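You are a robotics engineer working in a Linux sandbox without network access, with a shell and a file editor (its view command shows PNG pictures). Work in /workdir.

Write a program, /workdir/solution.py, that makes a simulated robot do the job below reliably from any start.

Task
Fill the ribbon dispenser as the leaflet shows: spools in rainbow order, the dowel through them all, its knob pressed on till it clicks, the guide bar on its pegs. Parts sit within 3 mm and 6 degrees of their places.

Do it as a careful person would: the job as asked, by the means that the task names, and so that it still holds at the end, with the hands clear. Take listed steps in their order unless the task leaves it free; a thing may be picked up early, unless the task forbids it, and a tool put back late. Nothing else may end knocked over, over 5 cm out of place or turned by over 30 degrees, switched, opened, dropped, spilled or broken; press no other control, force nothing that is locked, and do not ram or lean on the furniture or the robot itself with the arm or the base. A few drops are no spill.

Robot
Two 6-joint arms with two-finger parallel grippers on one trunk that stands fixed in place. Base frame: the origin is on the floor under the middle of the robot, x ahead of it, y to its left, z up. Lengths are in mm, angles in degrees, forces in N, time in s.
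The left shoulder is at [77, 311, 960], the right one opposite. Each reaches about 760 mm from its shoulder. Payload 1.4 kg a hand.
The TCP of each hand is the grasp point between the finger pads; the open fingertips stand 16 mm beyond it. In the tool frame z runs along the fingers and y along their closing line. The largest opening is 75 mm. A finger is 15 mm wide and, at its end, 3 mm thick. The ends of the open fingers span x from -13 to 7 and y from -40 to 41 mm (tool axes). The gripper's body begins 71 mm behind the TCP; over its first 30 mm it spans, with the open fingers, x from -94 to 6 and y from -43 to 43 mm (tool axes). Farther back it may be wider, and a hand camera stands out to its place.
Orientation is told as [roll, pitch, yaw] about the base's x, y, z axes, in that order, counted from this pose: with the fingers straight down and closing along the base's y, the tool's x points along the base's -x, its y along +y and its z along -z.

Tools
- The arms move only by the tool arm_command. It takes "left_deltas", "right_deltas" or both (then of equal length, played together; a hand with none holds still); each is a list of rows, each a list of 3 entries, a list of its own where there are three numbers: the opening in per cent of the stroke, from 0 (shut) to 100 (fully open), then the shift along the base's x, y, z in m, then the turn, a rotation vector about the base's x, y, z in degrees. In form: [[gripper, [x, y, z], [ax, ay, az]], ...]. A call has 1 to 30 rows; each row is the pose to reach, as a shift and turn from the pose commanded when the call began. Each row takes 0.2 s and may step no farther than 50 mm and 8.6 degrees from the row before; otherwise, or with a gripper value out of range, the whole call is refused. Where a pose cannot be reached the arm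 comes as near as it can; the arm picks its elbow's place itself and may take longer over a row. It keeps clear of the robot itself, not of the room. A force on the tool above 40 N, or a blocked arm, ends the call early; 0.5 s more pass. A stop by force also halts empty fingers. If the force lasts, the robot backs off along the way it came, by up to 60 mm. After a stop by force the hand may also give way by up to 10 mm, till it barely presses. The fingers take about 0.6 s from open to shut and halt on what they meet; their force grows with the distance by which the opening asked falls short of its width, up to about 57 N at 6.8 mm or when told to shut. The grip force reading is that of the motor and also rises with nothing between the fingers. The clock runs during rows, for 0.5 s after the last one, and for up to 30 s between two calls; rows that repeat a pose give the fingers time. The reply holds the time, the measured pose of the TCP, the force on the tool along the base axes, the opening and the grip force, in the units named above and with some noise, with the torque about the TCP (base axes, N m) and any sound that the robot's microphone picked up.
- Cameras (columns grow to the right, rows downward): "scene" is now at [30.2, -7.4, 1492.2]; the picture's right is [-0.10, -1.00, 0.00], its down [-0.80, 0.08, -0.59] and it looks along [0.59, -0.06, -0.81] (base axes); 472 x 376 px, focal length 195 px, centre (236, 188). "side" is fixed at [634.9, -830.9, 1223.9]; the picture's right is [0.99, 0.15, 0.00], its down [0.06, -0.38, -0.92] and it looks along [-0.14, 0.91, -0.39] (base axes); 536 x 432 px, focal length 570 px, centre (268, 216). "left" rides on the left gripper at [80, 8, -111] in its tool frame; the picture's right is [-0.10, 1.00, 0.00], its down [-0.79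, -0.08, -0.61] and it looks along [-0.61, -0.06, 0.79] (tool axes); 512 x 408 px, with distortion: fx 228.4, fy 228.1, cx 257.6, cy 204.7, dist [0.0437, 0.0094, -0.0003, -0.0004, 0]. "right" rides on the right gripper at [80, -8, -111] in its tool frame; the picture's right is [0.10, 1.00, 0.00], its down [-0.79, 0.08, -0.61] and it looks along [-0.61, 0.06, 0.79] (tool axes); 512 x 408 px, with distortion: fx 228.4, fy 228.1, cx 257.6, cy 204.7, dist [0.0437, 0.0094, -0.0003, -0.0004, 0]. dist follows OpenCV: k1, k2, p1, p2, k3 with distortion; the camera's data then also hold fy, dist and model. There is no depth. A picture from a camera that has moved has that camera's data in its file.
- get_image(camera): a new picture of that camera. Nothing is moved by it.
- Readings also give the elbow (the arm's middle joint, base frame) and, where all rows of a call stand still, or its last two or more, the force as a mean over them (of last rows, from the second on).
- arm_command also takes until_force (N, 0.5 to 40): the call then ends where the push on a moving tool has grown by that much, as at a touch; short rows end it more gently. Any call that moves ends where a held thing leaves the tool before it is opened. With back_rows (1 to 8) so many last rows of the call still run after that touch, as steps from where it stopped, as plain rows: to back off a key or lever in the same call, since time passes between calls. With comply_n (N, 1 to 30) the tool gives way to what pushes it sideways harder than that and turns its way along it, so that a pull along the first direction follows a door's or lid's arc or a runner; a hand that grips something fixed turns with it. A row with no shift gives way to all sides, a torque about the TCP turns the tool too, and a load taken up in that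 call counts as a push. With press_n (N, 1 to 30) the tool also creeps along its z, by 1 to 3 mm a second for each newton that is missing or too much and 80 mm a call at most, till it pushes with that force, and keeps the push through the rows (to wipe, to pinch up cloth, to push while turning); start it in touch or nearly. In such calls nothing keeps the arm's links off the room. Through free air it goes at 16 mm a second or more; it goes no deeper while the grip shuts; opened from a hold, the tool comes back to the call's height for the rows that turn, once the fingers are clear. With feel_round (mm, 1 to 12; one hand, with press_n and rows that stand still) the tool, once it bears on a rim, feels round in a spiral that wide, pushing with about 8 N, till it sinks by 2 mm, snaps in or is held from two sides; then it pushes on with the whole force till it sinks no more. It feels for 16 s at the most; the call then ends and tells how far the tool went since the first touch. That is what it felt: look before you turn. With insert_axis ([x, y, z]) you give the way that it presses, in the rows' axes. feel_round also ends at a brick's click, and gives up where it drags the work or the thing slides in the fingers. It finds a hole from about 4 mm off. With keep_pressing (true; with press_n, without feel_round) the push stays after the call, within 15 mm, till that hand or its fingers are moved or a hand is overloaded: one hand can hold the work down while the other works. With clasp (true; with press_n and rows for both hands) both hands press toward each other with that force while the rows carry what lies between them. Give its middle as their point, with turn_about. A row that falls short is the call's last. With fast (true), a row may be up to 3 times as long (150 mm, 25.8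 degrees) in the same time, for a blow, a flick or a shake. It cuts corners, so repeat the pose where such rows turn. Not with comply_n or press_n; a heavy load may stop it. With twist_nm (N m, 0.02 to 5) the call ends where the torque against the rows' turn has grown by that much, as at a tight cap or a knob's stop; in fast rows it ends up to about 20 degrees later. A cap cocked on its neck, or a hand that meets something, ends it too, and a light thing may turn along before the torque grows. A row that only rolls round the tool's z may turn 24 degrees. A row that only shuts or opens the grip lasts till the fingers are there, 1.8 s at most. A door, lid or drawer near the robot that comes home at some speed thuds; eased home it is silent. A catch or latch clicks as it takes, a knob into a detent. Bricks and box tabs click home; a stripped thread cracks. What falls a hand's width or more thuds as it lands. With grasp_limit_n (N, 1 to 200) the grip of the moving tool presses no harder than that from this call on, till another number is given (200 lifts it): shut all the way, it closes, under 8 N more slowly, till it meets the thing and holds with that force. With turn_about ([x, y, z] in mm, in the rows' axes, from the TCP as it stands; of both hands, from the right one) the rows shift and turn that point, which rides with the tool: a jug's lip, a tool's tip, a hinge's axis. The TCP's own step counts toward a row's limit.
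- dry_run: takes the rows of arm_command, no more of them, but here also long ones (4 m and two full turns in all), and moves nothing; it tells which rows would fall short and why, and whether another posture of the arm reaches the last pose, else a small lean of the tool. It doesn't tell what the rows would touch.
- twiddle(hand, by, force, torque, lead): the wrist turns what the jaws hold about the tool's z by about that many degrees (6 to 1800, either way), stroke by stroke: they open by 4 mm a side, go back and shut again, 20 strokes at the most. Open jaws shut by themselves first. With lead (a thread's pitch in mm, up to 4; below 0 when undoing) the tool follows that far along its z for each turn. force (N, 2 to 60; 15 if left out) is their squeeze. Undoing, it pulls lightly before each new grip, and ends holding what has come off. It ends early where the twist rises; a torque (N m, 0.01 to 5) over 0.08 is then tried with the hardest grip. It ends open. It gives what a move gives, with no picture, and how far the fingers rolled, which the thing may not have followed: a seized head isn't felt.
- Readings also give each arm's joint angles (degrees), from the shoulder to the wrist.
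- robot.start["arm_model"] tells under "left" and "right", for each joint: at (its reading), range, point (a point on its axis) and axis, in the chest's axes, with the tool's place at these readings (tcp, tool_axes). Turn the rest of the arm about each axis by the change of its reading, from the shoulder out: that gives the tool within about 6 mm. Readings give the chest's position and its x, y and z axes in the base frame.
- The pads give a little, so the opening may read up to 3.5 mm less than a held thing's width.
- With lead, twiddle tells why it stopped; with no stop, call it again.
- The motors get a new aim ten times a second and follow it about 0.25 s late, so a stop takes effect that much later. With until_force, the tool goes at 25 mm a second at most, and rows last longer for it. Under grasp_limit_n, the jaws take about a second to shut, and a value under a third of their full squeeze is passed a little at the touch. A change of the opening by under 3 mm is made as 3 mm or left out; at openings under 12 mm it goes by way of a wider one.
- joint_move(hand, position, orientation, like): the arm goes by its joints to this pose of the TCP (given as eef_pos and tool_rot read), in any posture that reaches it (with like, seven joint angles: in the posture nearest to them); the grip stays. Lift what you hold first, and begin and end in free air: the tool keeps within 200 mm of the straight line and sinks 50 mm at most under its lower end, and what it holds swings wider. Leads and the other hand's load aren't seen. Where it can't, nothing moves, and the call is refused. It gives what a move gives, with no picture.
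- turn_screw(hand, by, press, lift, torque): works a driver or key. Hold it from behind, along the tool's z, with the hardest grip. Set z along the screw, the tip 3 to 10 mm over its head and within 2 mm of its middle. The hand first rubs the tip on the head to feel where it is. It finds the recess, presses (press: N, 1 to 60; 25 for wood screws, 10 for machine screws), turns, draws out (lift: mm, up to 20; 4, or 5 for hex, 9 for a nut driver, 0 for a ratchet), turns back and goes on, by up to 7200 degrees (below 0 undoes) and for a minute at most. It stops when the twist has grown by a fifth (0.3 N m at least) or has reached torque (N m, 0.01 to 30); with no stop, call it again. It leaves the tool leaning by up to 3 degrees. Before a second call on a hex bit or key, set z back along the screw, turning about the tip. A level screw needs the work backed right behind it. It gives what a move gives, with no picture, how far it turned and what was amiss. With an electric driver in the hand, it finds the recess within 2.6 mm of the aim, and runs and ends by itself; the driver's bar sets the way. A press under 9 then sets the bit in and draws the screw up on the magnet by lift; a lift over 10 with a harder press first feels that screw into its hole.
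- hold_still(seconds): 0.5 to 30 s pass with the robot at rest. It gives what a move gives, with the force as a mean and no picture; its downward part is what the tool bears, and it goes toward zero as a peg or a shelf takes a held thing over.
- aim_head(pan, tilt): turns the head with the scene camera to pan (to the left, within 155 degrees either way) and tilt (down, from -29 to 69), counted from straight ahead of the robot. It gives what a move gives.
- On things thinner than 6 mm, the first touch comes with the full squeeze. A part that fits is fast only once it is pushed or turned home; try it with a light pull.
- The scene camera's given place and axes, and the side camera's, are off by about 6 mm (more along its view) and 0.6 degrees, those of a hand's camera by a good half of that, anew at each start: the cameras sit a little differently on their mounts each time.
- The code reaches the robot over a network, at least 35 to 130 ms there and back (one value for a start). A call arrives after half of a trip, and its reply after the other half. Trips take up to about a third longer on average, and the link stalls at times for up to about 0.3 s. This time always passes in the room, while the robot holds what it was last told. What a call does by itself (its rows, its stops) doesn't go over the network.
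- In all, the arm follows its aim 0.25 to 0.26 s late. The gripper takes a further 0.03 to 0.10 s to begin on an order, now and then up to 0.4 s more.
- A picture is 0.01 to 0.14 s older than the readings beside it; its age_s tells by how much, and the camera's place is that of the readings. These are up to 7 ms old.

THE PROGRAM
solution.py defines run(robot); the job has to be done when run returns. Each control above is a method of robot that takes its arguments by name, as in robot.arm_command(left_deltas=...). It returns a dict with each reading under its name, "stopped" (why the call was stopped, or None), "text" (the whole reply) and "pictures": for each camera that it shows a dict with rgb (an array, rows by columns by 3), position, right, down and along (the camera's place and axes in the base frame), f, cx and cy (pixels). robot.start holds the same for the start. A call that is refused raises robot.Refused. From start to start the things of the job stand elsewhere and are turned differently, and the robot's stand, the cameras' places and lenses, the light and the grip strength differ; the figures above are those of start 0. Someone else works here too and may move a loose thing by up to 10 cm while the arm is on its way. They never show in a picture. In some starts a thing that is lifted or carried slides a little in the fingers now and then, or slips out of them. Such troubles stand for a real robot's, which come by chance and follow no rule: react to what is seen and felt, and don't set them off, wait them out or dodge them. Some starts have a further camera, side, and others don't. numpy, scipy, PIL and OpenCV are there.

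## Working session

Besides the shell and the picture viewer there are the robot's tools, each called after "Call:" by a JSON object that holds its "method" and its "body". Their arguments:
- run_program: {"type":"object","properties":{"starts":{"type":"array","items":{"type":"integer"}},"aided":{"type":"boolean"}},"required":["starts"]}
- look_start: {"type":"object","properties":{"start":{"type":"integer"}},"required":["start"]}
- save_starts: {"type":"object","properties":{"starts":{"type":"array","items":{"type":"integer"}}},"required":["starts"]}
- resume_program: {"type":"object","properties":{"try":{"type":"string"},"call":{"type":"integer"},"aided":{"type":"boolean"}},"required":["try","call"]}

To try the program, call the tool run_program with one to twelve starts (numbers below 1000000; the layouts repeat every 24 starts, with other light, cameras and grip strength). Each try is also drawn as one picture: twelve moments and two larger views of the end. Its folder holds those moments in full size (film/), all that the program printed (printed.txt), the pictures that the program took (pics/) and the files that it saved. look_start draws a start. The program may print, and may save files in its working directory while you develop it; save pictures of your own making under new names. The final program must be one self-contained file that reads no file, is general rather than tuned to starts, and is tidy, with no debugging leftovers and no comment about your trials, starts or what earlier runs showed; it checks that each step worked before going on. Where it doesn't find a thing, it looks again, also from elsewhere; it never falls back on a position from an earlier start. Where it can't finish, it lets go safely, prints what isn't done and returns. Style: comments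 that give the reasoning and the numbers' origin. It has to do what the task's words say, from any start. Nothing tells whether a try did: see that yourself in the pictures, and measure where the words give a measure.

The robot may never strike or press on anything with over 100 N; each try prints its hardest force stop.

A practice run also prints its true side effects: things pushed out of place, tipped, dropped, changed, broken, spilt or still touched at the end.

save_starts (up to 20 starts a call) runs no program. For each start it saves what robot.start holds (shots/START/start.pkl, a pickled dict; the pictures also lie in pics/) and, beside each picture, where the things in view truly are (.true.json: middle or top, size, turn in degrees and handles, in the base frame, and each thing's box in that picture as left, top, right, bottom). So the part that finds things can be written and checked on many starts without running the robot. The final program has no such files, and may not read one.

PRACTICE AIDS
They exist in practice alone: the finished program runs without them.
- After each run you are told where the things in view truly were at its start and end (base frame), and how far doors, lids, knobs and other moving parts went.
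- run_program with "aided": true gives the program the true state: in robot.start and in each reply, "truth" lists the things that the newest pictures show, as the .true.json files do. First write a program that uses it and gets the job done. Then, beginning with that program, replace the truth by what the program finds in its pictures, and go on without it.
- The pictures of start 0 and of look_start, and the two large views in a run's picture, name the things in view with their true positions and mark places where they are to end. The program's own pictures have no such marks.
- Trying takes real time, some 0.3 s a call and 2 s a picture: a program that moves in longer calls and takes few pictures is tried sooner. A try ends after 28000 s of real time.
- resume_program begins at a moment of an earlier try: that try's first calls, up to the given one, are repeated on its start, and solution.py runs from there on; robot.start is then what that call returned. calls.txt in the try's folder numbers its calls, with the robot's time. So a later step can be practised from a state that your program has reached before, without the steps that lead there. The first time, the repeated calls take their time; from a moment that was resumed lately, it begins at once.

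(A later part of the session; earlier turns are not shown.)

```bash
cd /workdir && cat s/d_world.py
```

```text
# ---------------------------------------------------------------------------------------- world

# The ways in which a part can lie: a turn from its own frame, its middle's height over the table,
# how unsure that height and its tilt are, and the headings worth trying.
LIES = {'cradle': [((0, 0, 0), 0, 0.05, 0.02, range(0, 360, 30))],
        'spool': [((0, 0, 0), 34, 0.7, 0.7, range(0, 180, 30)), ((0, 0, 0), 29, 4, 3, range(0, 180, 30)), ((0, 90, 0), 11.1, 2, 3, [0])],
        'bar': [((0, 0, 0), 10, 0.2, 0.2, range(0, 180, 20)), ((90, 0, 0), 8, 0.5, 0.5, range(0, 360, 20))],
        'dowel': [((0, 0, 0), 19, 1.5, 0.5, range(0, 360, 15)), ((0, -2, 0), 11, 1.5, 1, range(0, 360, 15))],
        'knob': [((0, 90, 0), 10, 0.3, 0.5, [0]), ((0, -90, 0), 10, 0.3, 0.5, [0]), ((0, 0, 0), 11, 0.5, 1, range(0, 360, 45))]}
# The paint that gives a part away, and the least and most of it (mm2) that one view shows.
MARKS = {'cradle': ('white', 1200, 22000), 'bar': ('pink', 600, 7000), 'dowel': ('teal', 120, 900), 'knob': ('teal', 120, 900),
         **{colour: (colour, 250, 3500) for colour in RAINBOW}}
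# An arm's errors, with the spread expected of each. The task gives 2 to 6 degrees for the whole arm
# and some 3 mm for a camera, more along its view. Sag is in degrees per N m; the slack of a joint
# follows its last direction ('slack') or its load ('hang'); 'drift' is what is left at one posture.
ARM_ERRORS = {'offset': [2.5] * 6, 'foot': [5, 5, 5, 0.7, 0.7, 0.01], 'sag': [0.01, 0.08, 0.3, 0.6, 1, 1],
              'slack': [0.15, 0.05, 0.08, 0.08, 0.1, 0.1], 'hang': [0.01, 0.01, 0.05, 0.15, 0.15, 0.15],
              'mount': [2, 2, 5, 0.5, 0.5, 0.5], 'drift': [0.08] * 6}


def kind(name):
    return 'spool' if name in RAINBOW else name


def spread(mm, degrees):
    return np.diag(np.r_[np.broadcast_to(mm, 3), np.broadcast_to(degrees, 3)] ** 2.0)


def along(T, covariance):
    """A pose's covariance, from the base's axes to its own."""
    axes = np.kron(np.eye(2), T[:3, :3])
    return axes.T @ covariance @ axes


class Sighting:
    """A part's pose in a camera's frame, the information that the picture holds on it (in the part's
    own axes), the share of its edges that were found, and how many were looked for."""

    def __init__(self, place, information, pull, share, count):
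        self.place, self.information, self.pull, self.share, self.count = place, information, pull, share, count


class World:
    """A Kalman filter over both arms' errors and the poses of all parts."""

    def __init__(self, tools):
        blocks = [(hand, error) for hand in SIDE for error in ARM_ERRORS] + list(SHAPES)
        self.at = {block: slice(6 * i, 6 * i + 6) for i, block in enumerate(blocks)}
        self.x = np.zeros(6 * len(blocks))
        self.P = np.diag(np.r_[np.ravel(list(ARM_ERRORS.values()) * 2), np.zeros(6 * len(SHAPES))] ** 2)
        self.q = {hand: joints_at(hand, tools[hand]) for hand in SIDE}
        self.way = {hand: np.zeros(6) for hand in SIDE}  # which way each joint last went, -1 to 1
        self.opening = {hand: STROKE for hand in SIDE}
        self.casts = {hand: [] for hand in SIDE}
        self.parts = {}  # name: (what it rides on: 'table', 'cradle' or a hand, its pose there before corrections)
        self.beds = {}  # name: the pose of its holder or rest, once the part has left it
        self.bedded = set()
        self.misses = dict.fromkeys(SHAPES, 0)  # pictures in a row that should have shown the part and did not
        self.random = np.random.default_rng(0)

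    # Where things are.

    def joint_errors(self, hand, q, way, x):
        offset, sag, slack, hang, drift = (x[..., self.at[hand, name]] for name in ('offset', 'sag', 'slack', 'hang', 'drift'))
        loads = joint_loads(hand, q)
        return offset + sag * loads + slack * way + hang * np.tanh(loads / 0.05) + drift

    def foot(self, hand, x):
        return shift(FOOT[hand]) @ twist(x[..., self.at[hand, 'foot']]) @ shift(-FOOT[hand])

    def tool(self, hand, x=None, q=None):
        """Where the tool truly is, now or at the readings q."""
        x, q = self.x if x is None else x, self.q[hand] if q is None else q
        return self.foot(hand, x) @ tool_at(hand, q + self.joint_errors(hand, q, self.way[hand], x))

    def readings_for(self, hand, T, way=0):
        """The joint readings at which the tool truly has the pose T."""
        q = true = joints_at(hand, inv(self.foot(hand, self.x)) @ T)
        for _ in range(2):
            q = true - self.joint_errors(hand, q, way, self.x)
        return q

    def lens(self, hand, x=None):
        """The camera's pose in the tool's frame."""
        return LENS[hand] @ twist((self.x if x is None else x)[..., self.at[hand, 'mount']])

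    def camera(self, hand, x=None):
        return self.tool(hand, x) @ self.lens(hand, x)

    def pose(self, name, x=None):
        if name == 'table':
            return np.eye(4)
        if name in SIDE:
            return self.tool(name, x)
        carrier, place = self.parts[name]
        return self.pose(carrier, x) @ place @ twist((self.x if x is None else x)[..., self.at[name]])

    def between(self, one, two):
        return inv(self.pose(one)) @ self.pose(two)

    def carrier(self, name):
        return self.parts[name][0] if name in self.parts else None

    def load(self, hand):
        return next((name for name in self.parts if self.carrier(name) == hand), None)

    def gripper(self, hand):
        return gripper_shape(round(self.opening[hand]))

    def scene(self):
        scene = {name: (SHAPES[name], self.pose(name)) for name in self.parts if self.knows(name)}
        scene.update({name + ' bed': (BEDS[name], T) for name, T in self.beds.items()})
        scene.update({name + ' bed': (BEDS[name], self.pose(name)) for name in self.bedded})
        scene.update({hand: (self.gripper(hand), self.tool(hand)) for hand in SIDE}, platform=(PLATFORM, np.eye(4)))
        return scene

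    # What happens to them.

    def put(self, name, carrier, T, covariance):
        """From now on the part rides on the carrier, and starts from the pose T (base frame)."""
        if name in self.bedded and carrier != 'table':
            self.beds[name] = self.pose(name)
        self.bedded.discard(name)
        at = self.at[name]
        self.x[at], self.P[at], self.P[:, at] = 0, 0, 0
        self.parts[name], self.misses[name] = (carrier, inv(self.pose(carrier)) @ T), 0
        self.add_doubt(name, covariance)

    def add_doubt(self, name, covariance):
        # A round part's turn about its own axis can't be seen and doesn't matter.
        free = np.array([1, 1, 1, name in ('cradle', 'bar'), 1, 1], float)
        self.P[self.at[name], self.at[name]] += covariance * np.outer(free, free)

    def nudge(self, name, mm, degrees):
        """The part may have moved by so much; on the table or between two pads it can only slide and spin."""
        if self.carrier(name) == 'table':
            self.add_doubt(name, along(self.pose(name), spread([mm, mm, 0], [0, 0, degrees])))
        elif self.carrier(name) in SIDE:
            self.add_doubt(name, along(self.parts[name][1], spread([mm, mm / 20, mm], [degrees / 20, degrees, degrees / 20])))
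        else:
            self.add_doubt(name, spread(mm, degrees))

    def knows(self, name):
        return name in self.parts and self.misses[name] < 2

    def lose(self, name):
        """The part is not where it was thought to be. That place is kept as a hint for the search."""
        if name != 'cradle':
            self.put(name, 'table', self.pose(name), spread(30, 30))
        self.misses[name] = 2

    def arm_moved(self, hand, q, way):
        """What was learnt of the drift fades as the joints go on: half of it in some 10 degrees."""
        at, kept = self.at[hand, 'drift'], np.exp(-norm(q - self.q[hand]) / 30 - np.abs(way - self.way[hand]) / 8)
        self.x[at] *= kept
        self.P[at] *= kept[:, None]
        self.P[:, at] *= kept
        self.P[at, at] += np.diag((1 - kept ** 2) * np.square(ARM_ERRORS['drift']))
        self.q[hand], self.way[hand] = q, way

    # Learning from a picture.

    def in_camera(self, hand, name):
        """A part's pose in the camera's frame, and how the state moves it along its own axes."""
        states = self.x + np.vstack([np.zeros_like(self.x), 1e-4 * np.eye(len(self.x))])
        places = inv(self.camera(hand, states)) @ self.pose(name, states)
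        return places[0], twist_of(inv(places[0]) @ places[1:]).T / 1e-4

    def learn(self, hand, name, sighting):
        """The iterated Kalman update. Returns the new state and covariance, and the surprise (chi square)."""
        before, place = self.x, sighting.place
        # However many edges agree, the model and the lens are only good to this much.
        far, size = norm(place[:3, 3]), np.ptp(SHAPES[name].corners, axis=0).max() if name in SHAPES else 75
        capped = np.linalg.inv(np.eye(6) + sighting.information @ spread(0.1 + 0.0005 * far, (5 + 0.03 * far) / size))
        information, pull = capped @ sighting.information, capped @ sighting.pull
        for _ in range(4):
            now, J = self.in_camera(hand, name)
            off = twist_of(inv(place) @ now) + J @ (before - self.x)
            gain = np.linalg.inv(np.eye(6) + information @ J @ self.P @ J.T)
            force = pull + information @ off
            change = self.P @ J.T @ gain @ force
            settled, self.x = np.abs(before - change - self.x).max() < 0.05, before - change
            if settled:
                break
        surprise = force @ np.linalg.solve(information + 1e-3 * np.eye(6), gain @ force)
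        covariance = self.P - self.P @ J.T @ gain @ information @ J @ self.P
        after, self.x = self.x, before
        return after, (covariance + covariance.T) / 2, surprise

    def fit(self, picture, place, prior, points, targets, normals, width):
        """Moves a pose, within its prior (mean, covariance), till its edge points lie on their targets."""
        mean, stiffness = prior[0], np.linalg.inv(prior[1] + 1e-6 * np.eye(6))
        for last in (False, False, False, True):
            offs = [((picture.project(apply(place, points + d)) - targets) * normals).sum(1) for d in (0, *0.01 * np.eye(3))]
            slope = (np.transpose(offs[1:]) - offs[0][:, None]) / 0.01
            rows = np.c_[slope, np.radians(np.cross(points, slope))]
            weight = 1 / (1 + (offs[0] / width) ** 2) / 0.4 ** 2  # an edge is found to 0.4 pixels
            information, pull = rows.T * weight @ rows, rows.T * weight @ offs[0]
            if last:
                return place, information, pull, offs[0]
            place = place @ twist(-np.linalg.solve(information + stiffness, pull + stiffness @ twist_of(inv(mean) @ place)))

    def scene_as_if(self, hand, name, place):
        """The camera's pose and the scene, with the state bent as little as puts the part at that place."""
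        before = self.x
        self.x = self.learn(hand, name, Sighting(place, 1e4 * np.eye(6), np.zeros(6), 0, 0))[0]
        camera, scene = self.camera(hand), self.scene()
        self.x = before
        scene[name] = (SHAPES[name], camera @ place)
        return camera, scene

    def probes(self, picture, name, camera, scene):
        """The part's edge points that the picture should show between two different paints."""
        place = inv(camera) @ scene[name][1]
        points, directions = SHAPES[name].outline(inv(place)[:3, 3])
        uv, normal = picture.across(apply(place, points), directions @ place[:3, :3].T)
        # Edges on the table are left out: the shadow there makes a part look larger.
        keep = np.flatnonzero(picture.sees(apply(place, points)) & (apply(scene[name][1], points)[:, 2] > TABLE_Z + 2))
        keep = keep[np.unique(np.c_[uv[keep] // 2, np.abs(normal[keep, 0]) > 0.7], axis=0, return_index=True)[1]]
        points, directions, uv, normal = points[keep], directions[keep], uv[keep], normal[keep]
        if not len(keep):
            return points, directions, keep, keep
        rays = picture.rays(np.vstack([uv + pixels * normal for pixels in (-1.6, -0.4, 0.4, 1.6)])) @ camera[:3, :3].T
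        depth, paint, owner = (values.reshape(4, -1) for values in cast(camera[:3, 3], rays, scene))
        steps = norm(np.diff(CHROMA[paint], axis=0))
        keep = (steps[[0, 2]].max(0) < 0.35 * steps[1]) & (paint != PAINT['black']).all(0)
        keep &= (depth[1:3].min(0) > norm(apply(place, points)) - 4) & (owner[1:3] == name).any(0)
        return points[keep], directions[keep], paint[1, keep], paint[2, keep]

    def sight(self, picture, name, place, prior):
        """Fits the part's edges, starting from a place that is right to a few pixels."""
        for reach in (4, 2):
            points, directions, before, after = self.probes(picture, name, *self.scene_as_if(picture.hand, name, place))
            if len(points) < 10:
                return Sighting(place, np.zeros((6, 6)), np.zeros(6), 0, len(points))
            for reach in (reach, reach - 0.5):
                uv, normal = picture.across(apply(place, points), directions @ place[:3, :3].T)
                offset, found = picture.paint_edges(uv, normal, before, after, reach)
                place, information, pull, offs = self.fit(picture, place, prior, points[found], (uv + offset[:, None] * normal)[found],
                                                          normal[found], reach / 3)
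        return Sighting(place, information, pull, (np.abs(offs) < 0.9).sum() / len(points), len(points))

    def match_colours(self, picture, name, place, covariance, scene, rounds=(400, 150, 150, 100)):
        """Draws places from a prior, ever nearer to those where the part's colours and the mat around it
        fit the picture. Returns the best place and its misfit."""
        camera = scene[name][1] @ inv(place)
        box = picture.project(apply(place, SHAPES[name].corners))
        pitch = max(1.0, np.sqrt(np.prod(np.minimum(np.ptp(box, axis=0), 300) + 12) / 2000))
        uv = picture.grid(pitch, box.min(0) - 6, box.max(0) + 6)
        if uv.size < 50:
            return place, 1
        rays = picture.rays(uv)
        depth, paint, owner = cast(camera[:3, 3], rays @ camera[:3, :3].T, {key: scene[key] for key in scene if key not in SIDE})
        own = np.isin(owner, [key for key in scene if name in (key, self.carrier(key))])
        near = cv2.dilate(own.reshape(uv.shape[:2]).astype(np.uint8), np.ones((2 * int(4 / pitch) + 3,) * 2)).ravel() > 0
        if own.sum() < 10:
            return place, 1
        depth = np.where(own, depth, np.median(depth[own]))
        # The lens blurs neighbouring paints into each other, so there the colour is less certain.
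        crisp = CHROMA[paint].reshape(*uv.shape[:2], 2)
        mixed, squares = (cv2.GaussianBlur(values, (0, 0), max(1.1 / pitch, 0.5)).reshape(-1, 2) for values in (crisp, crisp ** 2))
        room = 0.4 * np.sqrt(np.abs(squares - mixed ** 2).sum(1))
        groups = [own & (paint == p) for p in np.unique(paint[own])] + [near & ~own]
        picked = np.concatenate([self.random.choice(np.flatnonzero(group), int(np.clip(250 * group.sum() / near.sum(), 10, 70)))
                                 for group in groups if group.sum() > 3])
        points = apply(inv(place), rays[picked] * depth[picked, None])
        root, best, width = np.linalg.cholesky(covariance + 1e-6 * np.eye(6)), np.zeros((1, 6)), 1.2
        for count in rounds:
            draws = np.vstack([best, best[self.random.integers(len(best), size=count)] + width * self.random.normal(size=(count, 6))])
            misfit = picture.misfit(picture.project(apply(place @ twist(draws @ root.T), points)), mixed[picked], room[picked]).mean(1)
            order = np.argsort(misfit + 0.002 * norm(draws) ** 2)
            best, width = draws[order[:6]], width / 2.7
        return place @ twist(root @ best[0]), misfit[order[0]]

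    def expected(self, hand, name):
        """The part's place in the camera's frame and its covariance, with room for a nudge."""
        place, J = self.in_camera(hand, name)
        return place, J @ self.P @ J.T + spread(0.5, 60 / np.ptp(SHAPES[name].corners, axis=0).max())

    def accept(self, hand, name, sighting):
        x, P, surprise = self.learn(hand, name, sighting)
        if surprise > 25:
            self.nudge(name, 3, 3)
            x, P, surprise = self.learn(hand, name, sighting)
        self.x, self.P = x, P

    def follow(self, picture, name):
        """Looks for a part about where it should be."""
        place, covariance = prior = self.expected(picture.hand, name)
        corners = SHAPES[name].corners
        if picture.sees(apply(place, corners)).sum() < 3 or norm(place[:3, 3]) > 750:
            return Sighting(place, None, None, 0, 0)
        draws = twist(self.random.multivariate_normal(np.zeros(6), covariance, 20))
        if np.median(norm(picture.project(apply(place @ draws, corners)) - picture.project(apply(place, corners)))) > 2.5:
            place = self.match_colours(picture, name, place, covariance, self.scene())[0]
        return self.sight(picture, name, place, prior)

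    def suppose(self, name, lie, T):
        """A copy of the world in which the part lies in that way, near T or anywhere else on the table."""
        world = copy.copy(self)
        for field in ('x', 'P', 'parts', 'bedded', 'misses'):
            setattr(world, field, getattr(self, field).copy())
        mm, degrees = LIES[kind(name)][lie][2:4]
        world.put(name, 'table', T, along(T, spread([150, 150, mm], [degrees, degrees, 30])))
        if lie == 0 and name in BEDS and name not in self.beds:
            world.bedded.add(name)
        return world

    def guesses(self, picture, name, lies):
        """The part laid on each patch of its paint, in each way: misfit, lie, place and its covariance."""
        (paint, least, most), camera = MARKS[name], self.camera(picture.hand)
        own = [name, *([name + ' bed'] if name in self.bedded else [])]
        others = {key: value for key, value in self.scene().items() if key not in own and self.carrier(key) != name}
        for middle, area in zip(*picture.blobs(paint)):
            sight = picture.rays(middle)[0]
            ray = camera[:3, :3] @ sight
            far = (TABLE_Z + 20 - camera[2, 3]) / min(ray[2], -1e-3)
            if not (0 < far < 650 and ray[2] < -0.35 and least < area * (far / picture.matrix[0, 0]) ** 2 * sight[2] ** 3 < most):
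                continue
            rays = picture.rays(middle + 3 * np.array([[0, 0], [1, 1], [1, -1], [-1, 1], [-1, -1]])) @ camera[:3, :3].T
            _, seen, owner = cast(camera[:3, 3], rays, others)
            if ((seen == PAINT[paint]) & (owner != 'knob')).sum() > 2 or area < 20:
                continue
            for lie in lies:
                rotation, height, _, _, headings = LIES[kind(name)][lie]
                where = camera[:3, 3] + ray * (TABLE_Z + max(height, 10) - camera[2, 3]) / ray[2]
                T = turn(rotation, [*where[:2], TABLE_Z + height])
                world = self.suppose(name, lie, T)
                near = {key: value for key, value in others.items() if norm(value[1][:3, 3] - where) < 90 and key != 'knob'}
                group = {key: (shape, inv(T) @ place) for key, (shape, place) in world.scene().items() if key not in others}
                # What the patch tells: the part is about on its ray, and has about the heading tried.
                spin = np.outer(Z, Z) / (0.6 * (headings[-1] - headings[len(headings) - 2]) + 0.1) ** 2
                told = np.block([[(np.eye(3) - np.outer(ray, ray)) / {'cradle': 25, 'bar': 20, 'spool': 9}.get(kind(name), 3) ** 2, 0 * spin], [0 * spin, spin]])
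                doubt = np.linalg.inv(np.linalg.inv(along(inv(T), world.expected(picture.hand, name)[1])) + told)
                for heading in headings:
                    T = pose(turn(heading * Z)[:3, :3] @ turn(rotation)[:3, :3], T[:3, 3])
                    scene = {key: (shape, T @ place) for key, (shape, place) in group.items()}
                    place, misfit = self.match_colours(picture, name, inv(camera) @ T, along(T, doubt), {**near, **scene}, (80, 40))
                    yield misfit + 0.03 * lie, lie, T, place, along(T, doubt)

    def discover(self, picture, name, lies):
        """Looks for a part anywhere on the table."""
        camera, best, score = self.camera(picture.hand), None, 0.6
        for misfit, lie, T, place, doubt in sorted(self.guesses(picture, name, lies), key=lambda guess: guess[0])[:3]:
            if misfit > 0.6:
                break
            world = self.suppose(name, lie, T)
            for share in (0.5, 0.1):
                scene = world.scene_as_if(picture.hand, name, place)[1]
                place, misfit = self.match_colours(picture, name, place, share * doubt, scene, (150, 100, 80))
            sighting = world.sight(picture, name, place, world.expected(picture.hand, name))
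            DEBUG(picture, name, lie, misfit, sighting, camera)
            if misfit < 0.33 and sighting.count >= {'knob': 14, 'spool': 25}.get(kind(name), 50) and sighting.share > 0.6 and sighting.share + 0.4 - misfit > score:
                best, score = (world, sighting), sighting.share + 0.4 - misfit
        if best:
            vars(self).update(vars(best[0]))
            self.accept(picture.hand, name, best[1])
            # From afar the dowel's head passes for the knob.
            if name == 'dowel' and self.knows('knob') and norm(self.between('dowel', 'knob')[:3, 3]) < 20:
                self.lose('knob')
        return bool(best)

    def fit_fingers(self, picture):
        """The outline of the open fingers tells how the camera sits on the hand."""
        a, b = FINGER_OUTLINE[:-1], FINGER_OUTLINE[1:]
        points = np.vstack([a + (b - a) * t for t in (0.2, 0.5, 0.8)]) + self.opening[picture.hand] / 2 * Y
        points, directions = np.vstack([points, points * [1, -1, 1]]), np.tile(unit(b - a), (3, 1))
        directions = np.vstack([directions, directions * [-1, 1, -1]])
        place, J = self.in_camera(picture.hand, picture.hand)
        prior = place, J @ self.P @ J.T + spread(0.3, 0.2)
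        for reach in (10, 6, 3, 2):
            uv, normal = picture.across(apply(place, points), directions @ place[:3, :3].T)
            offset, found = picture.finger_edges(uv, normal, reach)
            place, information, pull, offs = self.fit(picture, place, prior, points[found], (uv + offset[:, None] * normal)[found],
                                                      normal[found], reach / 3)
        if (np.abs(offs) < 0.9).sum() > 0.75 * len(points):
            # The outline's own errors are the same in every picture, so each counts for little.
            self.x, self.P, _ = self.learn(picture.hand, picture.hand, Sighting(place, information / 4, pull / 4, 1, len(offs)))
            return True
        return False

    def develop(self, picture):
        """Marks what the gripper hides, and takes the camera's colour cast from its black."""
        hand, uv = picture.hand, picture.grid(3)
        lens = self.lens(hand)
        seen = cast(lens[:3, 3] + 2000 * Z, picture.rays(uv) @ lens[:3, :3].T, {hand: (self.gripper(hand), shift(2000 * Z))})[2]
        gripper = (seen == hand).reshape(uv.shape[:2]).astype(np.uint8)
        inner, outer = (change(gripper, np.ones((size, size))).repeat(3, 0).repeat(3, 1)[:picture.size[1], :picture.size[0]] > 0
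                        for change, size in ((cv2.erode, 3), (cv2.dilate, 9)))
        black = np.median(picture.rgb[inner], 0) + 0.5
        self.casts[hand].append(black / black.mean())
        picture.balance(GRIPPER_TINT / np.mean(self.casts[hand], 0), black.mean(), inner, outer)

    def study(self, picture, wanted=()):
        """Learns all that a picture shows, and returns the names of the parts that it was sure of.
        Those that are wanted are also looked for in the ways in which a fallen part may lie."""
        hand, seen = picture.hand, set()
        if not self.load(hand) and self.opening[hand] > 30:
            self.fit_fingers(picture)
        self.develop(picture)
        for name in filter(self.knows, SHAPES):
            self.nudge(name, 0.05, 0.03)
            sighting = self.follow(picture, name)
            if sighting.count >= 14 and sighting.share > 0.5:
                self.accept(hand, name, sighting)
                self.misses[name] = 0
                seen.add(name)
            elif sighting.count >= 25 and sighting.share < 0.35 and self.carrier(name) == 'table':
                self.misses[name] += 1
        for name in SHAPES:
            if name not in seen and (name in wanted or self.misses[name] or name not in self.parts):
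                if self.discover(picture, name, range(len(LIES[kind(name)]) if name in wanted else 1)):
                    seen.add(name)
        return seen
```

```bash
cd /workdir && cat s/f_room.py s/g_grasps.py
```

```text
# ----------------------------------------------------------------------------------------- room

ARM_RADIUS = 45.0


def arm_balls(hand, q):
    """Balls along the upper arm and the forearm."""
    places = joint_places(hand, links(hand, q))
    centres = [places[..., i, :] + t * (places[..., i + 1, :] - places[..., i, :])
               for i, steps in ((1, (0.3, 0.55, 0.8)), (2, (0, 0.25, 0.5, 0.75)), (3, (0, 1))) for t in steps]
    return np.stack(centres, -2)


def paced(hand, path, mm=38.0, degrees=7.0):
    """Rows along a finely sampled path, evenly fast but for a soft start and end."""
    poses = tool_at(hand, path)
    steps = np.maximum(norm(np.diff(poses[:, :3, 3], axis=0)) / mm, norm(turn_of(inv(poses[:-1]) @ poses[1:])) / degrees)
    along = np.r_[0, np.cumsum(steps + 1e-9)]
    count = int(np.ceil(along[-1] + 1)) if along[-1] > 1 else 1
    pace = np.minimum(np.minimum(np.arange(count) + 1, count - np.arange(count)), 2)
    return np.transpose([np.interp(along[-1] * np.cumsum(pace) / pace.sum(), along, joint) for joint in path.T])


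def line(start, end, count):
    """Poses on the straight way from one pose to another."""
    steps = np.linspace(0, 1, count)[:, None]
    return start @ twist(steps * twist_of(inv(start) @ end))


class Room:
    """What the hands may not touch, and ways around it."""

    def __init__(self, world):
        self.world = world
        # The room's walls, the leaflet and other people's things have no model. The hands keep to the
        # convex space around what is surely free: where they began, the front of the robot well above
        # the table, and the space around the parts, which widens upward as the leaflet leans back.
        began = np.vstack([apply(world.tool(hand), gripper_balls(STROKE)[:, :3]) for hand in SIDE])
        own = [(x, y, z) for x, z in ((-150, TABLE_Z), (480, TABLE_Z + 190)) for y in (-380, 380)]
        self.free, self.walls = np.vstack([began, own]), None
        self.widen(began, 30, 30)

    def widen(self, points, low=50, high=150):
        ring = turns(Z, range(0, 360, 45))[:, :3, 0]
        more = [(points[:, None] + low * ring - 20 * Z).reshape(-1, 3), (points[:, None] + high * ring + 180 * Z).reshape(-1, 3)]
        corners = np.vstack([self.free, *more])
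        hull = ConvexHull(np.vstack([corners, corners * [1, 1, 0] + 2000 * Z]))
        self.free, self.walls = hull.points[hull.vertices], np.unique(hull.equations.round(4), axis=0)

    def balls(self, hand, T, opening, load):
        """Centres and radii that cover a gripper and its load, given as (name, pose in the tool's frame)."""
        balls = gripper_balls(opening)
        if load:
            corners = apply(load[1], SHAPES[load[0]].skin)
            balls = np.vstack([balls, np.c_[corners, np.zeros(len(corners))]])
        return apply(T, balls[:, :3]), balls[:, 3]

    def held(self, hand):
        name = self.world.load(hand)
        return name and (name, self.world.between(hand, name))

    def clearance(self, hand, T, opening, load=None, ignore=(), enough=30.0):
        """The least distance from anything, for each of a stack of tool poses; told up to `enough`."""
        world, other = self.world, OTHER[hand]
        centres, radii = self.balls(hand, T, opening, load)
        outer = np.flatnonzero(radii + (np.arange(len(radii)) % 16 == 0))
        walls = -(centres[:, outer] @ self.walls[:, :3].T + self.walls[:, 3]).max(-1)
        gaps = [centres[..., 2] - radii - TABLE_Z, walls - radii[outer] + 20]
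        low, high = (centres - radii[:, None]).min(1) - enough, (centres + radii[:, None]).max(1) + enough
        for name, (shape, place) in world.scene().items():
            corners = apply(place, shape.corners)
            near = ((low < corners.max(0)) & (high > corners.min(0))).all(1)
            if near.any() and name not in (hand, *ignore) and world.carrier(name) not in (hand, *ignore):
                gaps.append(np.full((len(T), 1), enough))
                gap = shape.distance(apply(inv(place), centres[near]), enough + radii) - radii
                gaps[-1][near, 0] = gap.min(1) - (5 if name == 'platform' else 0)
        if other not in ignore:
            arm, thick = arm_balls(hand, joints_at(hand, T)), ARM_RADIUS + 10
            gaps.append(world.gripper(other).distance(apply(inv(world.tool(other)), arm), enough + thick) - thick)
            for centre in arm_balls(other, world.q[other]):
                gaps += [norm(centres[:, outer] - centre) - radii[outer] - thick, norm(arm - centre) - ARM_RADIUS - thick]
        return np.minimum(np.min([gap.min(-1) for gap in gaps], 0), enough)

    def clearance_at(self, hand, q, ignore=()):
        return self.clearance(hand, self.world.tool(hand, q=q), self.world.opening[hand], self.held(hand), ignore)

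    def route(self, hand, goal):
        """A path to the readings `goal`: straight in the joints, or by way of higher or random places."""
        world, start = self.world, self.world.q[hand]

        def raised(q, by):
            T = world.tool(hand, q=q)
            return np.clip(world.readings_for(hand, moved(T, by * Z + unit(FOOT[hand] - T[:3, 3]) * [by / 3, by / 3, 0])), LOW, HIGH)

        detours = [[], *([raised(start, a), raised(goal, b)] for a, b in ((30, 30), (70, 0), (0, 70), (70, 70), (140, 140)))]
        for _ in range(60):
            via = np.clip((start + goal) / 2 + world.random.normal(size=6) * 30, LOW + 5, HIGH - 5)
            detours.append([raised(start, 50), via, raised(goal, 50)])
        ends, best, best_gap = self.clearance_at(hand, np.array([start, goal])), None, -np.inf
        for detour in detours:
            stops = [start, *detour, goal]
            path = np.vstack([np.linspace(a, b, int(np.abs(b - a).max() / 2) + 2) for a, b in zip(stops, stops[1:])])
            # Near its ends a path needs no more room than the ends have.
            places = tool_at(hand, path)[:, :3, 3]
            need = np.minimum(20, np.min([ends[i] - 2 + 0.3 * norm(places - places[i]) for i in (0, -1)], 0))
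            gap = (self.clearance_at(hand, path) - need).min()
            if gap > best_gap:
                best, best_gap = path, gap
            if gap >= 0:
                break
        if best_gap < -8:
            raise Failed(f'the {hand} hand has no free way')
        return paced(hand, best)

    def views(self, hand, target, near, far):
        """Free postures in which the target stands in the part of the picture that the fingers leave clear."""
        world, count = self.world, 12000
        aside = world.random.uniform([-0.5, -0.35, 1], [-0.1, 0.35, 1], (count, 3))
        sight = LENS[hand][:3, 3] + unit(aside) * world.random.uniform(near, far, (count, 1))
        T = pose(Rotation.random(count, world.random).as_matrix(), target) @ shift(-sight)
        T = T[(T[:, 2, 2] < 0.1) & (leeway(joints_at(hand, T)) > 3)]
        q = world.readings_for(hand, T)
        q = q[leeway(q) > 3][:400]
        return q[self.clearance_at(hand, q) > 25] if len(q) else q


# --------------------------------------------------------------------------------------- grasps

def product(*stacks):
    """All products of one pose from each stack."""
    return functools.reduce(lambda a, b: (a[:, None] @ b).reshape(-1, 4, 4), (np.reshape(stack, (-1, 4, 4)) for stack in stacks))


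class Grasps:
    """Ways to hold a part that is so wide between the pads: tool poses in its frame, each with a cost."""

    def __init__(self, width, poses, costs):
        self.width, self.poses, self.costs = width, poses, costs


def pinches(width, places, leans, pads, cost=0.0):
    """Closing along y on these places, leaning toward x, with these spots (x, z) of the pads.
    A grip near the fingertips costs, as it leaves less room for a slip."""
    poses = product(shift(places), turns(Y, leans), FLIPS, FINGERS_DOWN, shift([(-x, 0, -z) for x, z in pads]))
    return Grasps(width, poses, cost + np.resize([0.06 * max(z - 7, 0) for _, z in pads], len(poses)))


FLIPS, SPINS = turns(Z, [0, 180]), turns(X, np.arange(0, 360, 7.5))
# The turns that leave a part's look and fit unchanged, in its own frame.
SYMMETRY = {'spool': product(SPINS, FLIPS), 'dowel': SPINS, 'knob': SPINS, 'bar': FLIPS}
# A spool is taken across its diameter and near the fingertips, where they are narrower than it is.
GRASPS = {'spool': [pinches(54, [(0, 0, 0)], range(0, 61, 10), [(-2, 7), (-5, 7), (-2, 10), (-5, 10)])],
          'dowel': [pinches(22, [(2, 0, 0)], range(-60, 61, 10), [(-3, 7), (-3, 10)]),
                    pinches(9, [(x, 0, 0) for x in (-62, -85, -110)], range(-45, 46, 15), [(-3, 8), (-3, 11)], 0.5)],
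          'knob': [pinches(22, [(-3, 0, 0)], range(-90, -29, 5), [(-3, 8)])],
          'bar': [pinches(16, [(x, 0, 3) for x in (0, 20, 40)], range(-50, 51, 5), [(-3, 9)])]}


class Planner:
    """Rates ways to take and to set down a part. A rating of 1 is at ease, and 0 only just possible."""

    def __init__(self, room):
        self.room, self.world = room, room.world

    def rate(self, hand, T, stages, ignore):
        """T holds the candidates. A stage is a shift in the base frame, a way back along the fingers,
        the opening, and what may be touched."""
        shape, T = T.shape[:-2], T.reshape(-1, 4, 4)
        left = np.flatnonzero((T[:, 2, 2] < 0.3) & (leeway(joints_at(hand, T)) > -8))
        rating, before = np.zeros(len(T)), None
        rating[left] = 1
        for by, back, opening, touched in stages:
            if not len(left):
                break
            poses = moved(T[left], by) @ shift(-back * Z)
            q = self.world.readings_for(hand, poses)
            rating[left] = np.minimum(rating[left], (leeway(q) - 2) / 10)
            poses, left = poses[rating[left] > 0], left[rating[left] > 0]
            if len(left):
                gap = self.room.clearance(hand, poses, min(opening, STROKE), None, (*touched, *ignore), 6.0)
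                rating[left] = np.minimum(rating[left], (gap - 0.8) / 5)
                left = left[rating[left] > 0]
        # Of about equally easy poses, the one nearest to upright is best.
        return np.where(rating > 0, np.sqrt(np.abs(rating)) + 0.3 * (-1 - T[:, 2, 2]), -np.inf).reshape(shape)

    def takings(self, hand, name, grasps, ignore=()):
        """For each grasp its best rating, and the tool's pose in the part's frame for that."""
        turned, width = SYMMETRY[kind(name)] @ grasps.poses[:, None], grasps.width
        stages = [(0 * Z, 0, width + 6, []), (0 * Z, 0, width, [name]), (0 * Z, 20, width + 6, []), (0 * Z, 50, width + 6, []),
                  (15 * Z, 0, width, [name]), (45 * Z, 0, width, [name])]
        ratings = self.rate(hand, self.world.pose(name) @ turned, stages, ignore)
        return ratings.max(1), turned[np.arange(len(turned)), ratings.argmax(1)]

    def settings(self, hand, name, grasps, ignore=()):
        """For each grasp its best rating, and for that the part's pose in the cradle's frame when it is let go."""
        cradle, width = self.world.pose('cradle'), grasps.width
        seats, costs = HOMES[name] @ SYMMETRY[kind(name)], 0
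        if name in RAINBOW:  # where the lower finger would meet the cradle, a spool may be let go a little early
            seats, costs = product(shift(np.outer([1, 5, 9], Z)), seats), np.repeat([0, 0.15, 0.3], len(seats))
        T = cradle @ seats @ grasps.poses[:, None]
        coming = {'dowel': [(225, 0, 40), (225, 0, 0)], 'knob': [(-45, 0, 0), (-20, 0, 0)]}.get(name, [(0, 0, 20), (0, 0, 60)])
        stages = [(0 * Z, back, width + 5, [name]) for back in (0, 20, 45)] + [(0 * Z, 0, width, [name])]
        stages += [(cradle[:3, :3] @ by, 0, width, [name]) for by in coming]
        if name == 'dowel':
            short = self.shortfall(grasps)
            T, costs = moved(T, (short[:, None] * cradle[:3, 0])[:, None]), 0.01 * np.minimum(short, 20)[:, None]
            stages[-2:] = [(cradle[:3, :3] @ by, 0, width, [name]) for by in ((225 - short.min(), 0, 40), (225 - short.min(), 0, 0))]
        ratings = self.rate(hand, T, stages, ignore) - costs
        return ratings.max(1), seats[ratings.argmax(1)]

    @staticmethod
    def shortfall(grasps):
        """How far from home the dowel is when the fingers that hold it come within 4 mm of the end plate."""
        balls = gripper_balls(grasps.width)
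        points = apply(grasps.poses, balls[:, :3])
        ahead = np.where(norm(points[..., 1:]) - balls[:, 3] < 34, balls[:, 3] - points[..., 0], -np.inf)
        return np.maximum(0, ahead.max(1) - 10 + 4)
```

```bash
cd /workdir && cat core.py build.py x/log.py x/collect.py t.py t3.py mont.py crop.py; ls start0/pics shots | head -50; ls runs/009_start1 runs/009_start1/film; cat runs/009_start1/printed.txt | head -30
```

```text
import sys,pickle,json,time,glob,os
for f in sorted(glob.glob('/workdir/s/[a-y]_*.py')): exec(compile(open(f).read(),f,'exec'))
np.set_printoptions(precision=2,suppress=True,linewidth=190)
from mont import mont
from crop import crop
def Tof(r,h): return pose(Rotation.from_euler('xyz', r[h + '_tool_rot'], degrees=True).as_matrix(), r[h + '_eef_pos'])@FINGERS_DOWN
def draw(w,p,S=2,blind=True):
    im=np.clip(p.rgb,0,255).astype(np.uint8)[...,::-1].copy()
    if blind:
        e=cv2.morphologyEx(p.blind,cv2.MORPH_GRADIENT,np.ones((2,2)))>0; im[e]=(255,0,255)
    im=cv2.resize(im,None,fx=S,fy=S,interpolation=cv2.INTER_CUBIC); cam=w.camera(p.hand); sc=w.scene()
    for n in w.parts:
        pts=w.probes(p,n,cam,sc)[0]
        if len(pts):
            for u in p.project(apply(inv(cam)@sc[n][1],pts)): cv2.circle(im,tuple(np.round((u*S+(S-1)/2)*8).astype(int)),7,(0,255,0),-1,cv2.LINE_AA,3)
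    return im
NAMES={'dispenser cradle':'cradle','guide bar':'bar','end knob':'knob','spool dowel':'dowel',**{c+' satin spool':c for c in RAINBOW}}
def middle(w,n):
    return apply(w.pose(n),{'cradle':[0,0,33.5],'dowel':[-98,0,0]}.get(n,[0,0,0]))
def pics(run):
    """yields (hand, data, readings{hand:q}, openings) for each picture of a log"""
    log=pickle.load(open(f'runs/{run}/log.pkl','rb')); last=log[0][2]
    truth={NAMES[t['name']]:t for _,_,r in log for t in r.get('truth',[]) if t['name'] in NAMES}
    out=[(h,last['pictures'][h],last) for h in SIDE]
    for n,kw,r in log:
        if 'left_eef_pos' in r: last=r
        if n=='get_image' and kw['camera'] in SIDE: out.append((kw['camera'],r['pictures'][kw['camera']],last))
    return out,truth
def feed(w,r):
    for h in SIDE:
        q=joints_at(h,Tof(r,h)); w.arm_moved(h,q,np.clip(w.way[h]+(q-w.q[h])/0.5,-1,1)); w.opening[h]=r[h+'_opening']
RUNS=['009_start%d'%i for i in (1,2,3,4,5,6,8,9,16,19)]
DEBUG=lambda *a:None
def truth_world(P,tr):
    w=World({h:Tof(P[0][2],h) for h in SIDE})
    for n,t in tr.items():
        c=np.array(t['centre']); yaw=t['yaw']
        if n=='cradle': T=turn(yaw*Z,[*c[:2],740])
        elif n=='bar': T=turn(yaw*Z,c)
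        elif n=='knob': T=turn(90*Y,c)
        elif n=='dowel': continue
        else:
            a,b=('green','red') if n in('green','red','purple') else ('blue','yellow')
            d=np.array(tr[a]['centre'])-tr[b]['centre']; T=turn(np.degrees(np.arctan2(d[1],d[0]))*Z,c)
        w.put(n,'table',T,along(T,spread([0.5,0.5,0.3],[.3,.3,1])))
        if n in RAINBOW: w.bedded.add(n)
    return w
def layout_world(s):
    tr=pickle.load(open('/workdir/layouts.pkl','rb'))[s]; r=pickle.load(open(f'/workdir/shots/{s}/start.pkl','rb'))
    tr={n:t for n,t in tr.items() if n in SHAPES}
    if 'orange' not in tr: tr['orange']={'centre':2*np.array(tr['blue']['centre'])-tr['yellow']['centre'],'yaw':0}
    w=truth_world([(0,0,r)],tr); T=turn((tr['dowel']['yaw']-27)*Z,tr['dowel']['centre'])@shift(98*X); w.put('dowel','table',T,spread(1,1)); w.bedded.add('dowel')
    room=Room(w)
    for n in w.parts: room.widen(apply(w.pose(n),SHAPES[n].corners))
    room.widen(apply(w.pose('cradle'),[[340,11,37],[-150,11,37]]))
    return w,room
import glob,sys
extra=sys.argv[1:]
src=''.join(open(f).read() for f in sorted(glob.glob('/workdir/s/[a-y]_*.py')))
src+=''.join('\n\n'+open(f).read() for f in extra) if extra else open('/workdir/s/z_run.py').read()
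open('/workdir/solution.py','w').write(src.rstrip('\n')+'\n'); compile(src,'solution.py','exec'); print(src.count('\n'),'lines')
import pickle,time
class Logged:
    def __init__(s,robot):
        s.r=robot; s.start=robot.start; s.Refused=robot.Refused; s.log=[('start',{},robot.start)]
    def __getattr__(s,n):
        def f(**kw):
            r=getattr(s.r,n)(**kw); s.log.append((n,kw,r)); return r
        return f
    def save(s): pickle.dump(s.log,open('log.pkl','wb'))
np.set_printoptions(precision=2,suppress=True,linewidth=190)
NAMES={'dispenser cradle':'cradle','guide bar':'bar','end knob':'knob','spool dowel':'dowel',**{c+' satin spool':c for c in RAINBOW}}
def run(robot):
    robot=Logged(robot); rig=Rig(robot); w=rig.world; room=Room(w); t0=time.time()
    try:
        tr={NAMES[t['name']]:np.array(t['centre']) for t in robot.start['truth'] if t['name'] in NAMES}
        print(tr.keys())
        room.widen(np.array(list(tr.values()))+[0,0,70],0,100)
        for hand in SIDE:
            home=w.q[hand].copy()
            names=list(tr); w.random.shuffle(names); n=0
            for name in names:
                q=room.views(hand,tr[name],*((300,480) if n<3 else (200,350)))
                if not len(q): continue
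                q=q[np.argsort(norm(q-w.q[hand]))]
                low=room.balls(hand,w.tool(hand,q=q),75,None); q=q[(low[0][...,2]-low[1]).min(-1)>865]
                if not len(q): continue
                print(hand,name,len(q),q[0],time.time()-t0)
                st=rig.follow(hand,room.route(hand,q[0])); rig.picture(hand); n+=1
                if st: print(st)
                if n>=6: break
            rig.follow(hand,room.route(hand,home))
    finally: robot.save()
import core
from core import *
verbose='-v' in sys.argv
for run in [RUNS[int(a)] for a in sys.argv[1].split(',')]:
    P,tr=pics(run); w=World({h:Tof(P[0][2],h) for h in SIDE}); ims=[]; out=[run]
    def dbg(p,n,lie,mis,s,cam):
        if verbose: out.append('\n     %s %d mis %.2f share %.2f n %d off %s'%(n,lie,mis,s.share,s.count,(apply(cam@s.place,{'cradle':[0,0,33.5],'dowel':[-98,0,0]}.get(n,[0,0,0]))-tr.get(n,{'centre':0})['centre']).round()))
    core.DEBUG=dbg; t0=time.time()
    for h,d,r in P[:int(sys.argv[2])]:
        feed(w,r); p=Picture(h,d); old=set(w.parts); seen=w.study(p)
        out.append(('\n' if verbose else '')+'|%d%s %d '%(len(ims),h[0],len(seen))+' '.join('%s:%d'%(n,e) for n in seen for e in [norm(middle(w,n)-tr.get(n,{'centre':0})['centre'])] if n not in old or e>45))
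        ims.append(draw(w,p))
    A=np.array([middle(w,n) for n in w.parts if n in tr]); B=np.array([tr[n]['centre'] for n in w.parts if n in tr])
    R=Rotation.align_vectors(B-B.mean(0),A-A.mean(0))[0]; res=R.apply(A-A.mean(0))-(B-B.mean(0))
    print(*out,'\n   missing',[n for n in SHAPES if n not in w.parts],'res',norm(res).round(1),'rot',R.as_rotvec(True),'%.0fs'%(time.time()-t0),[w.x[w.at[h,'mount']].round(1) for h in SIDE])
    mont(ims[int(os.environ.get('K',0)):][:9],'pics/g.png',3,1.25)
from core import *
names=sys.argv[2].split(',') if len(sys.argv)>2 else RAINBOW+['dowel','knob','bar']
for s in range(int(sys.argv[1]),24,2):
    w,room=layout_world(s); pl=Planner(room); out=[]; t0=time.time()
    for n in RAINBOW+['dowel','knob','bar']:
        o=[]
        for h in SIDE:
          for k,G in enumerate(GRASPS[kind(n)] if n in names else []):
            ig=(OTHER[h],)
            t=pl.takings(h,n,G,ig)[0]; p=pl.settings(h,n,G,ig)[0]
            b=np.minimum(t,p)-G.costs
            o.append((b.max(),h[0]+'  s'[2*k],t.max(),p.max(),b))
        if o:
            best=max(o,key=lambda a:a[0])
            if best[0]>-5: out.append('%s:%s%.1f'%(n[:3],best[1].strip(),best[0]))
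            else: out.append(('%s:NO(t%s p%s)'%(n[:3],'/'.join('%.1f'%a[2] for a in o),'/'.join('%.1f'%a[3] for a in o))).replace('-inf','-'))
        w.put(n,'cradle',w.pose('cradle')@HOMES[n],spread(1,1))
    print(s,*out,'%.0fs'%(time.time()-t0),flush=True)
import sys,cv2,numpy as np,glob,os
def mont(files,out,cols=4,scale=1.0,rot=False):
    ims=[]
    for f in files:
        im=cv2.imread(f) if isinstance(f,str) else f
        if rot: im=im[::-1,::-1].copy()
        im=cv2.resize(im,(int(512*scale),int(408*scale)),interpolation=cv2.INTER_CUBIC if scale>=1 else cv2.INTER_AREA)
        if isinstance(f,str): cv2.putText(im,os.path.basename(f)[:-4],(5,18),0,0.6,(0,255,255),2)
        ims.append(im)
    while len(ims)%cols: ims.append(np.zeros_like(ims[0]))
    cv2.imwrite(out,np.vstack([np.hstack(ims[i:i+cols]) for i in range(0,len(ims),cols)]))
if __name__=='__main__':
    mont(sys.argv[4:],sys.argv[1],int(sys.argv[2]),float(sys.argv[3]))
import sys,cv2,numpy as np
def crop(specs,out,cols=2,W=800,H=560):
    ims=[]
    for f,x,y,w in specs:
        im=cv2.imread(f) if isinstance(f,str) else f
        s=W/w
        M=np.array([[s,0,-x*s+(s-1)/2],[0,s,-y*s+(s-1)/2]])
        ims.append(cv2.warpAffine(im,M,(W,H),flags=cv2.INTER_CUBIC))
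    while len(ims)%cols: ims.append(np.zeros_like(ims[0]))
    cv2.imwrite(out,np.vstack([np.hstack(ims[i:i+cols]) for i in range(0,len(ims),cols)]))
shots:
0
1
10
11
12
13
14
15
16
17
18
19
2
20
21
22
23
3
4
5
6
7
8
9

start0/pics:
000_left.json
000_left.png
000_right.json
000_right.png
000_scene.json
000_scene.png
000_side.json
000_side.png
runs/009_start1:
calls.txt
film
film.png
log.pkl
pics
printed.txt
solution.py

runs/009_start1/film:
00_0s.png
01_5s.png
02_5s.png
03_12s.png
04_17s.png
05_27s.png
06_27s.png
07_34s.png
08_39s.png
09_46s.png
10_46s.png
11_47s.png
dict_keys(['cradle', 'red', 'orange', 'yellow', 'green', 'blue', 'purple', 'dowel', 'bar', 'knob'])
left green 196 [31.5  13.99 81.89 70.01 84.36  8.11] 0.6705718040466309
left purple 162 [21.65 20.89 82.21 46.36 56.66 -2.84] 6.912826299667358
left orange 128 [  3.6   10.16 105.07  56.07 108.95 -16.64] 11.331395387649536
left dowel 23 [ 26.62  33.89  88.79  13.97  94.77 -36.56] 16.24635124206543
left yellow 96 [  1.34  18.45  96.7   49.42  92.65 -44.44] 21.37343668937683
left blue 95 [-11.    14.   101.39  56.84  88.27 -50.82] 27.113220930099487
right knob 1 [ 46.59  61.82  63.61 -21.8   61.41 -91.53] 33.52168655395508
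right purple 181 [ 36.66  29.63  80.04  48.08 110.06 -67.82] 41.203359842300415
right blue 22 [ 51.81  36.15  83.38   8.63  86.11 -51.32] 46.98442721366882
right dowel 32 [ 45.42  36.89  80.21  23.24 113.33 -47.38] 53.04791235923767
right green 106 [ 54.15  22.35  98.7   38.35 127.06 -40.78] 58.46986174583435
right red 90 [ 51.75  23.43 107.57  25.42 126.76 -65.65] 63.98276376724243
```

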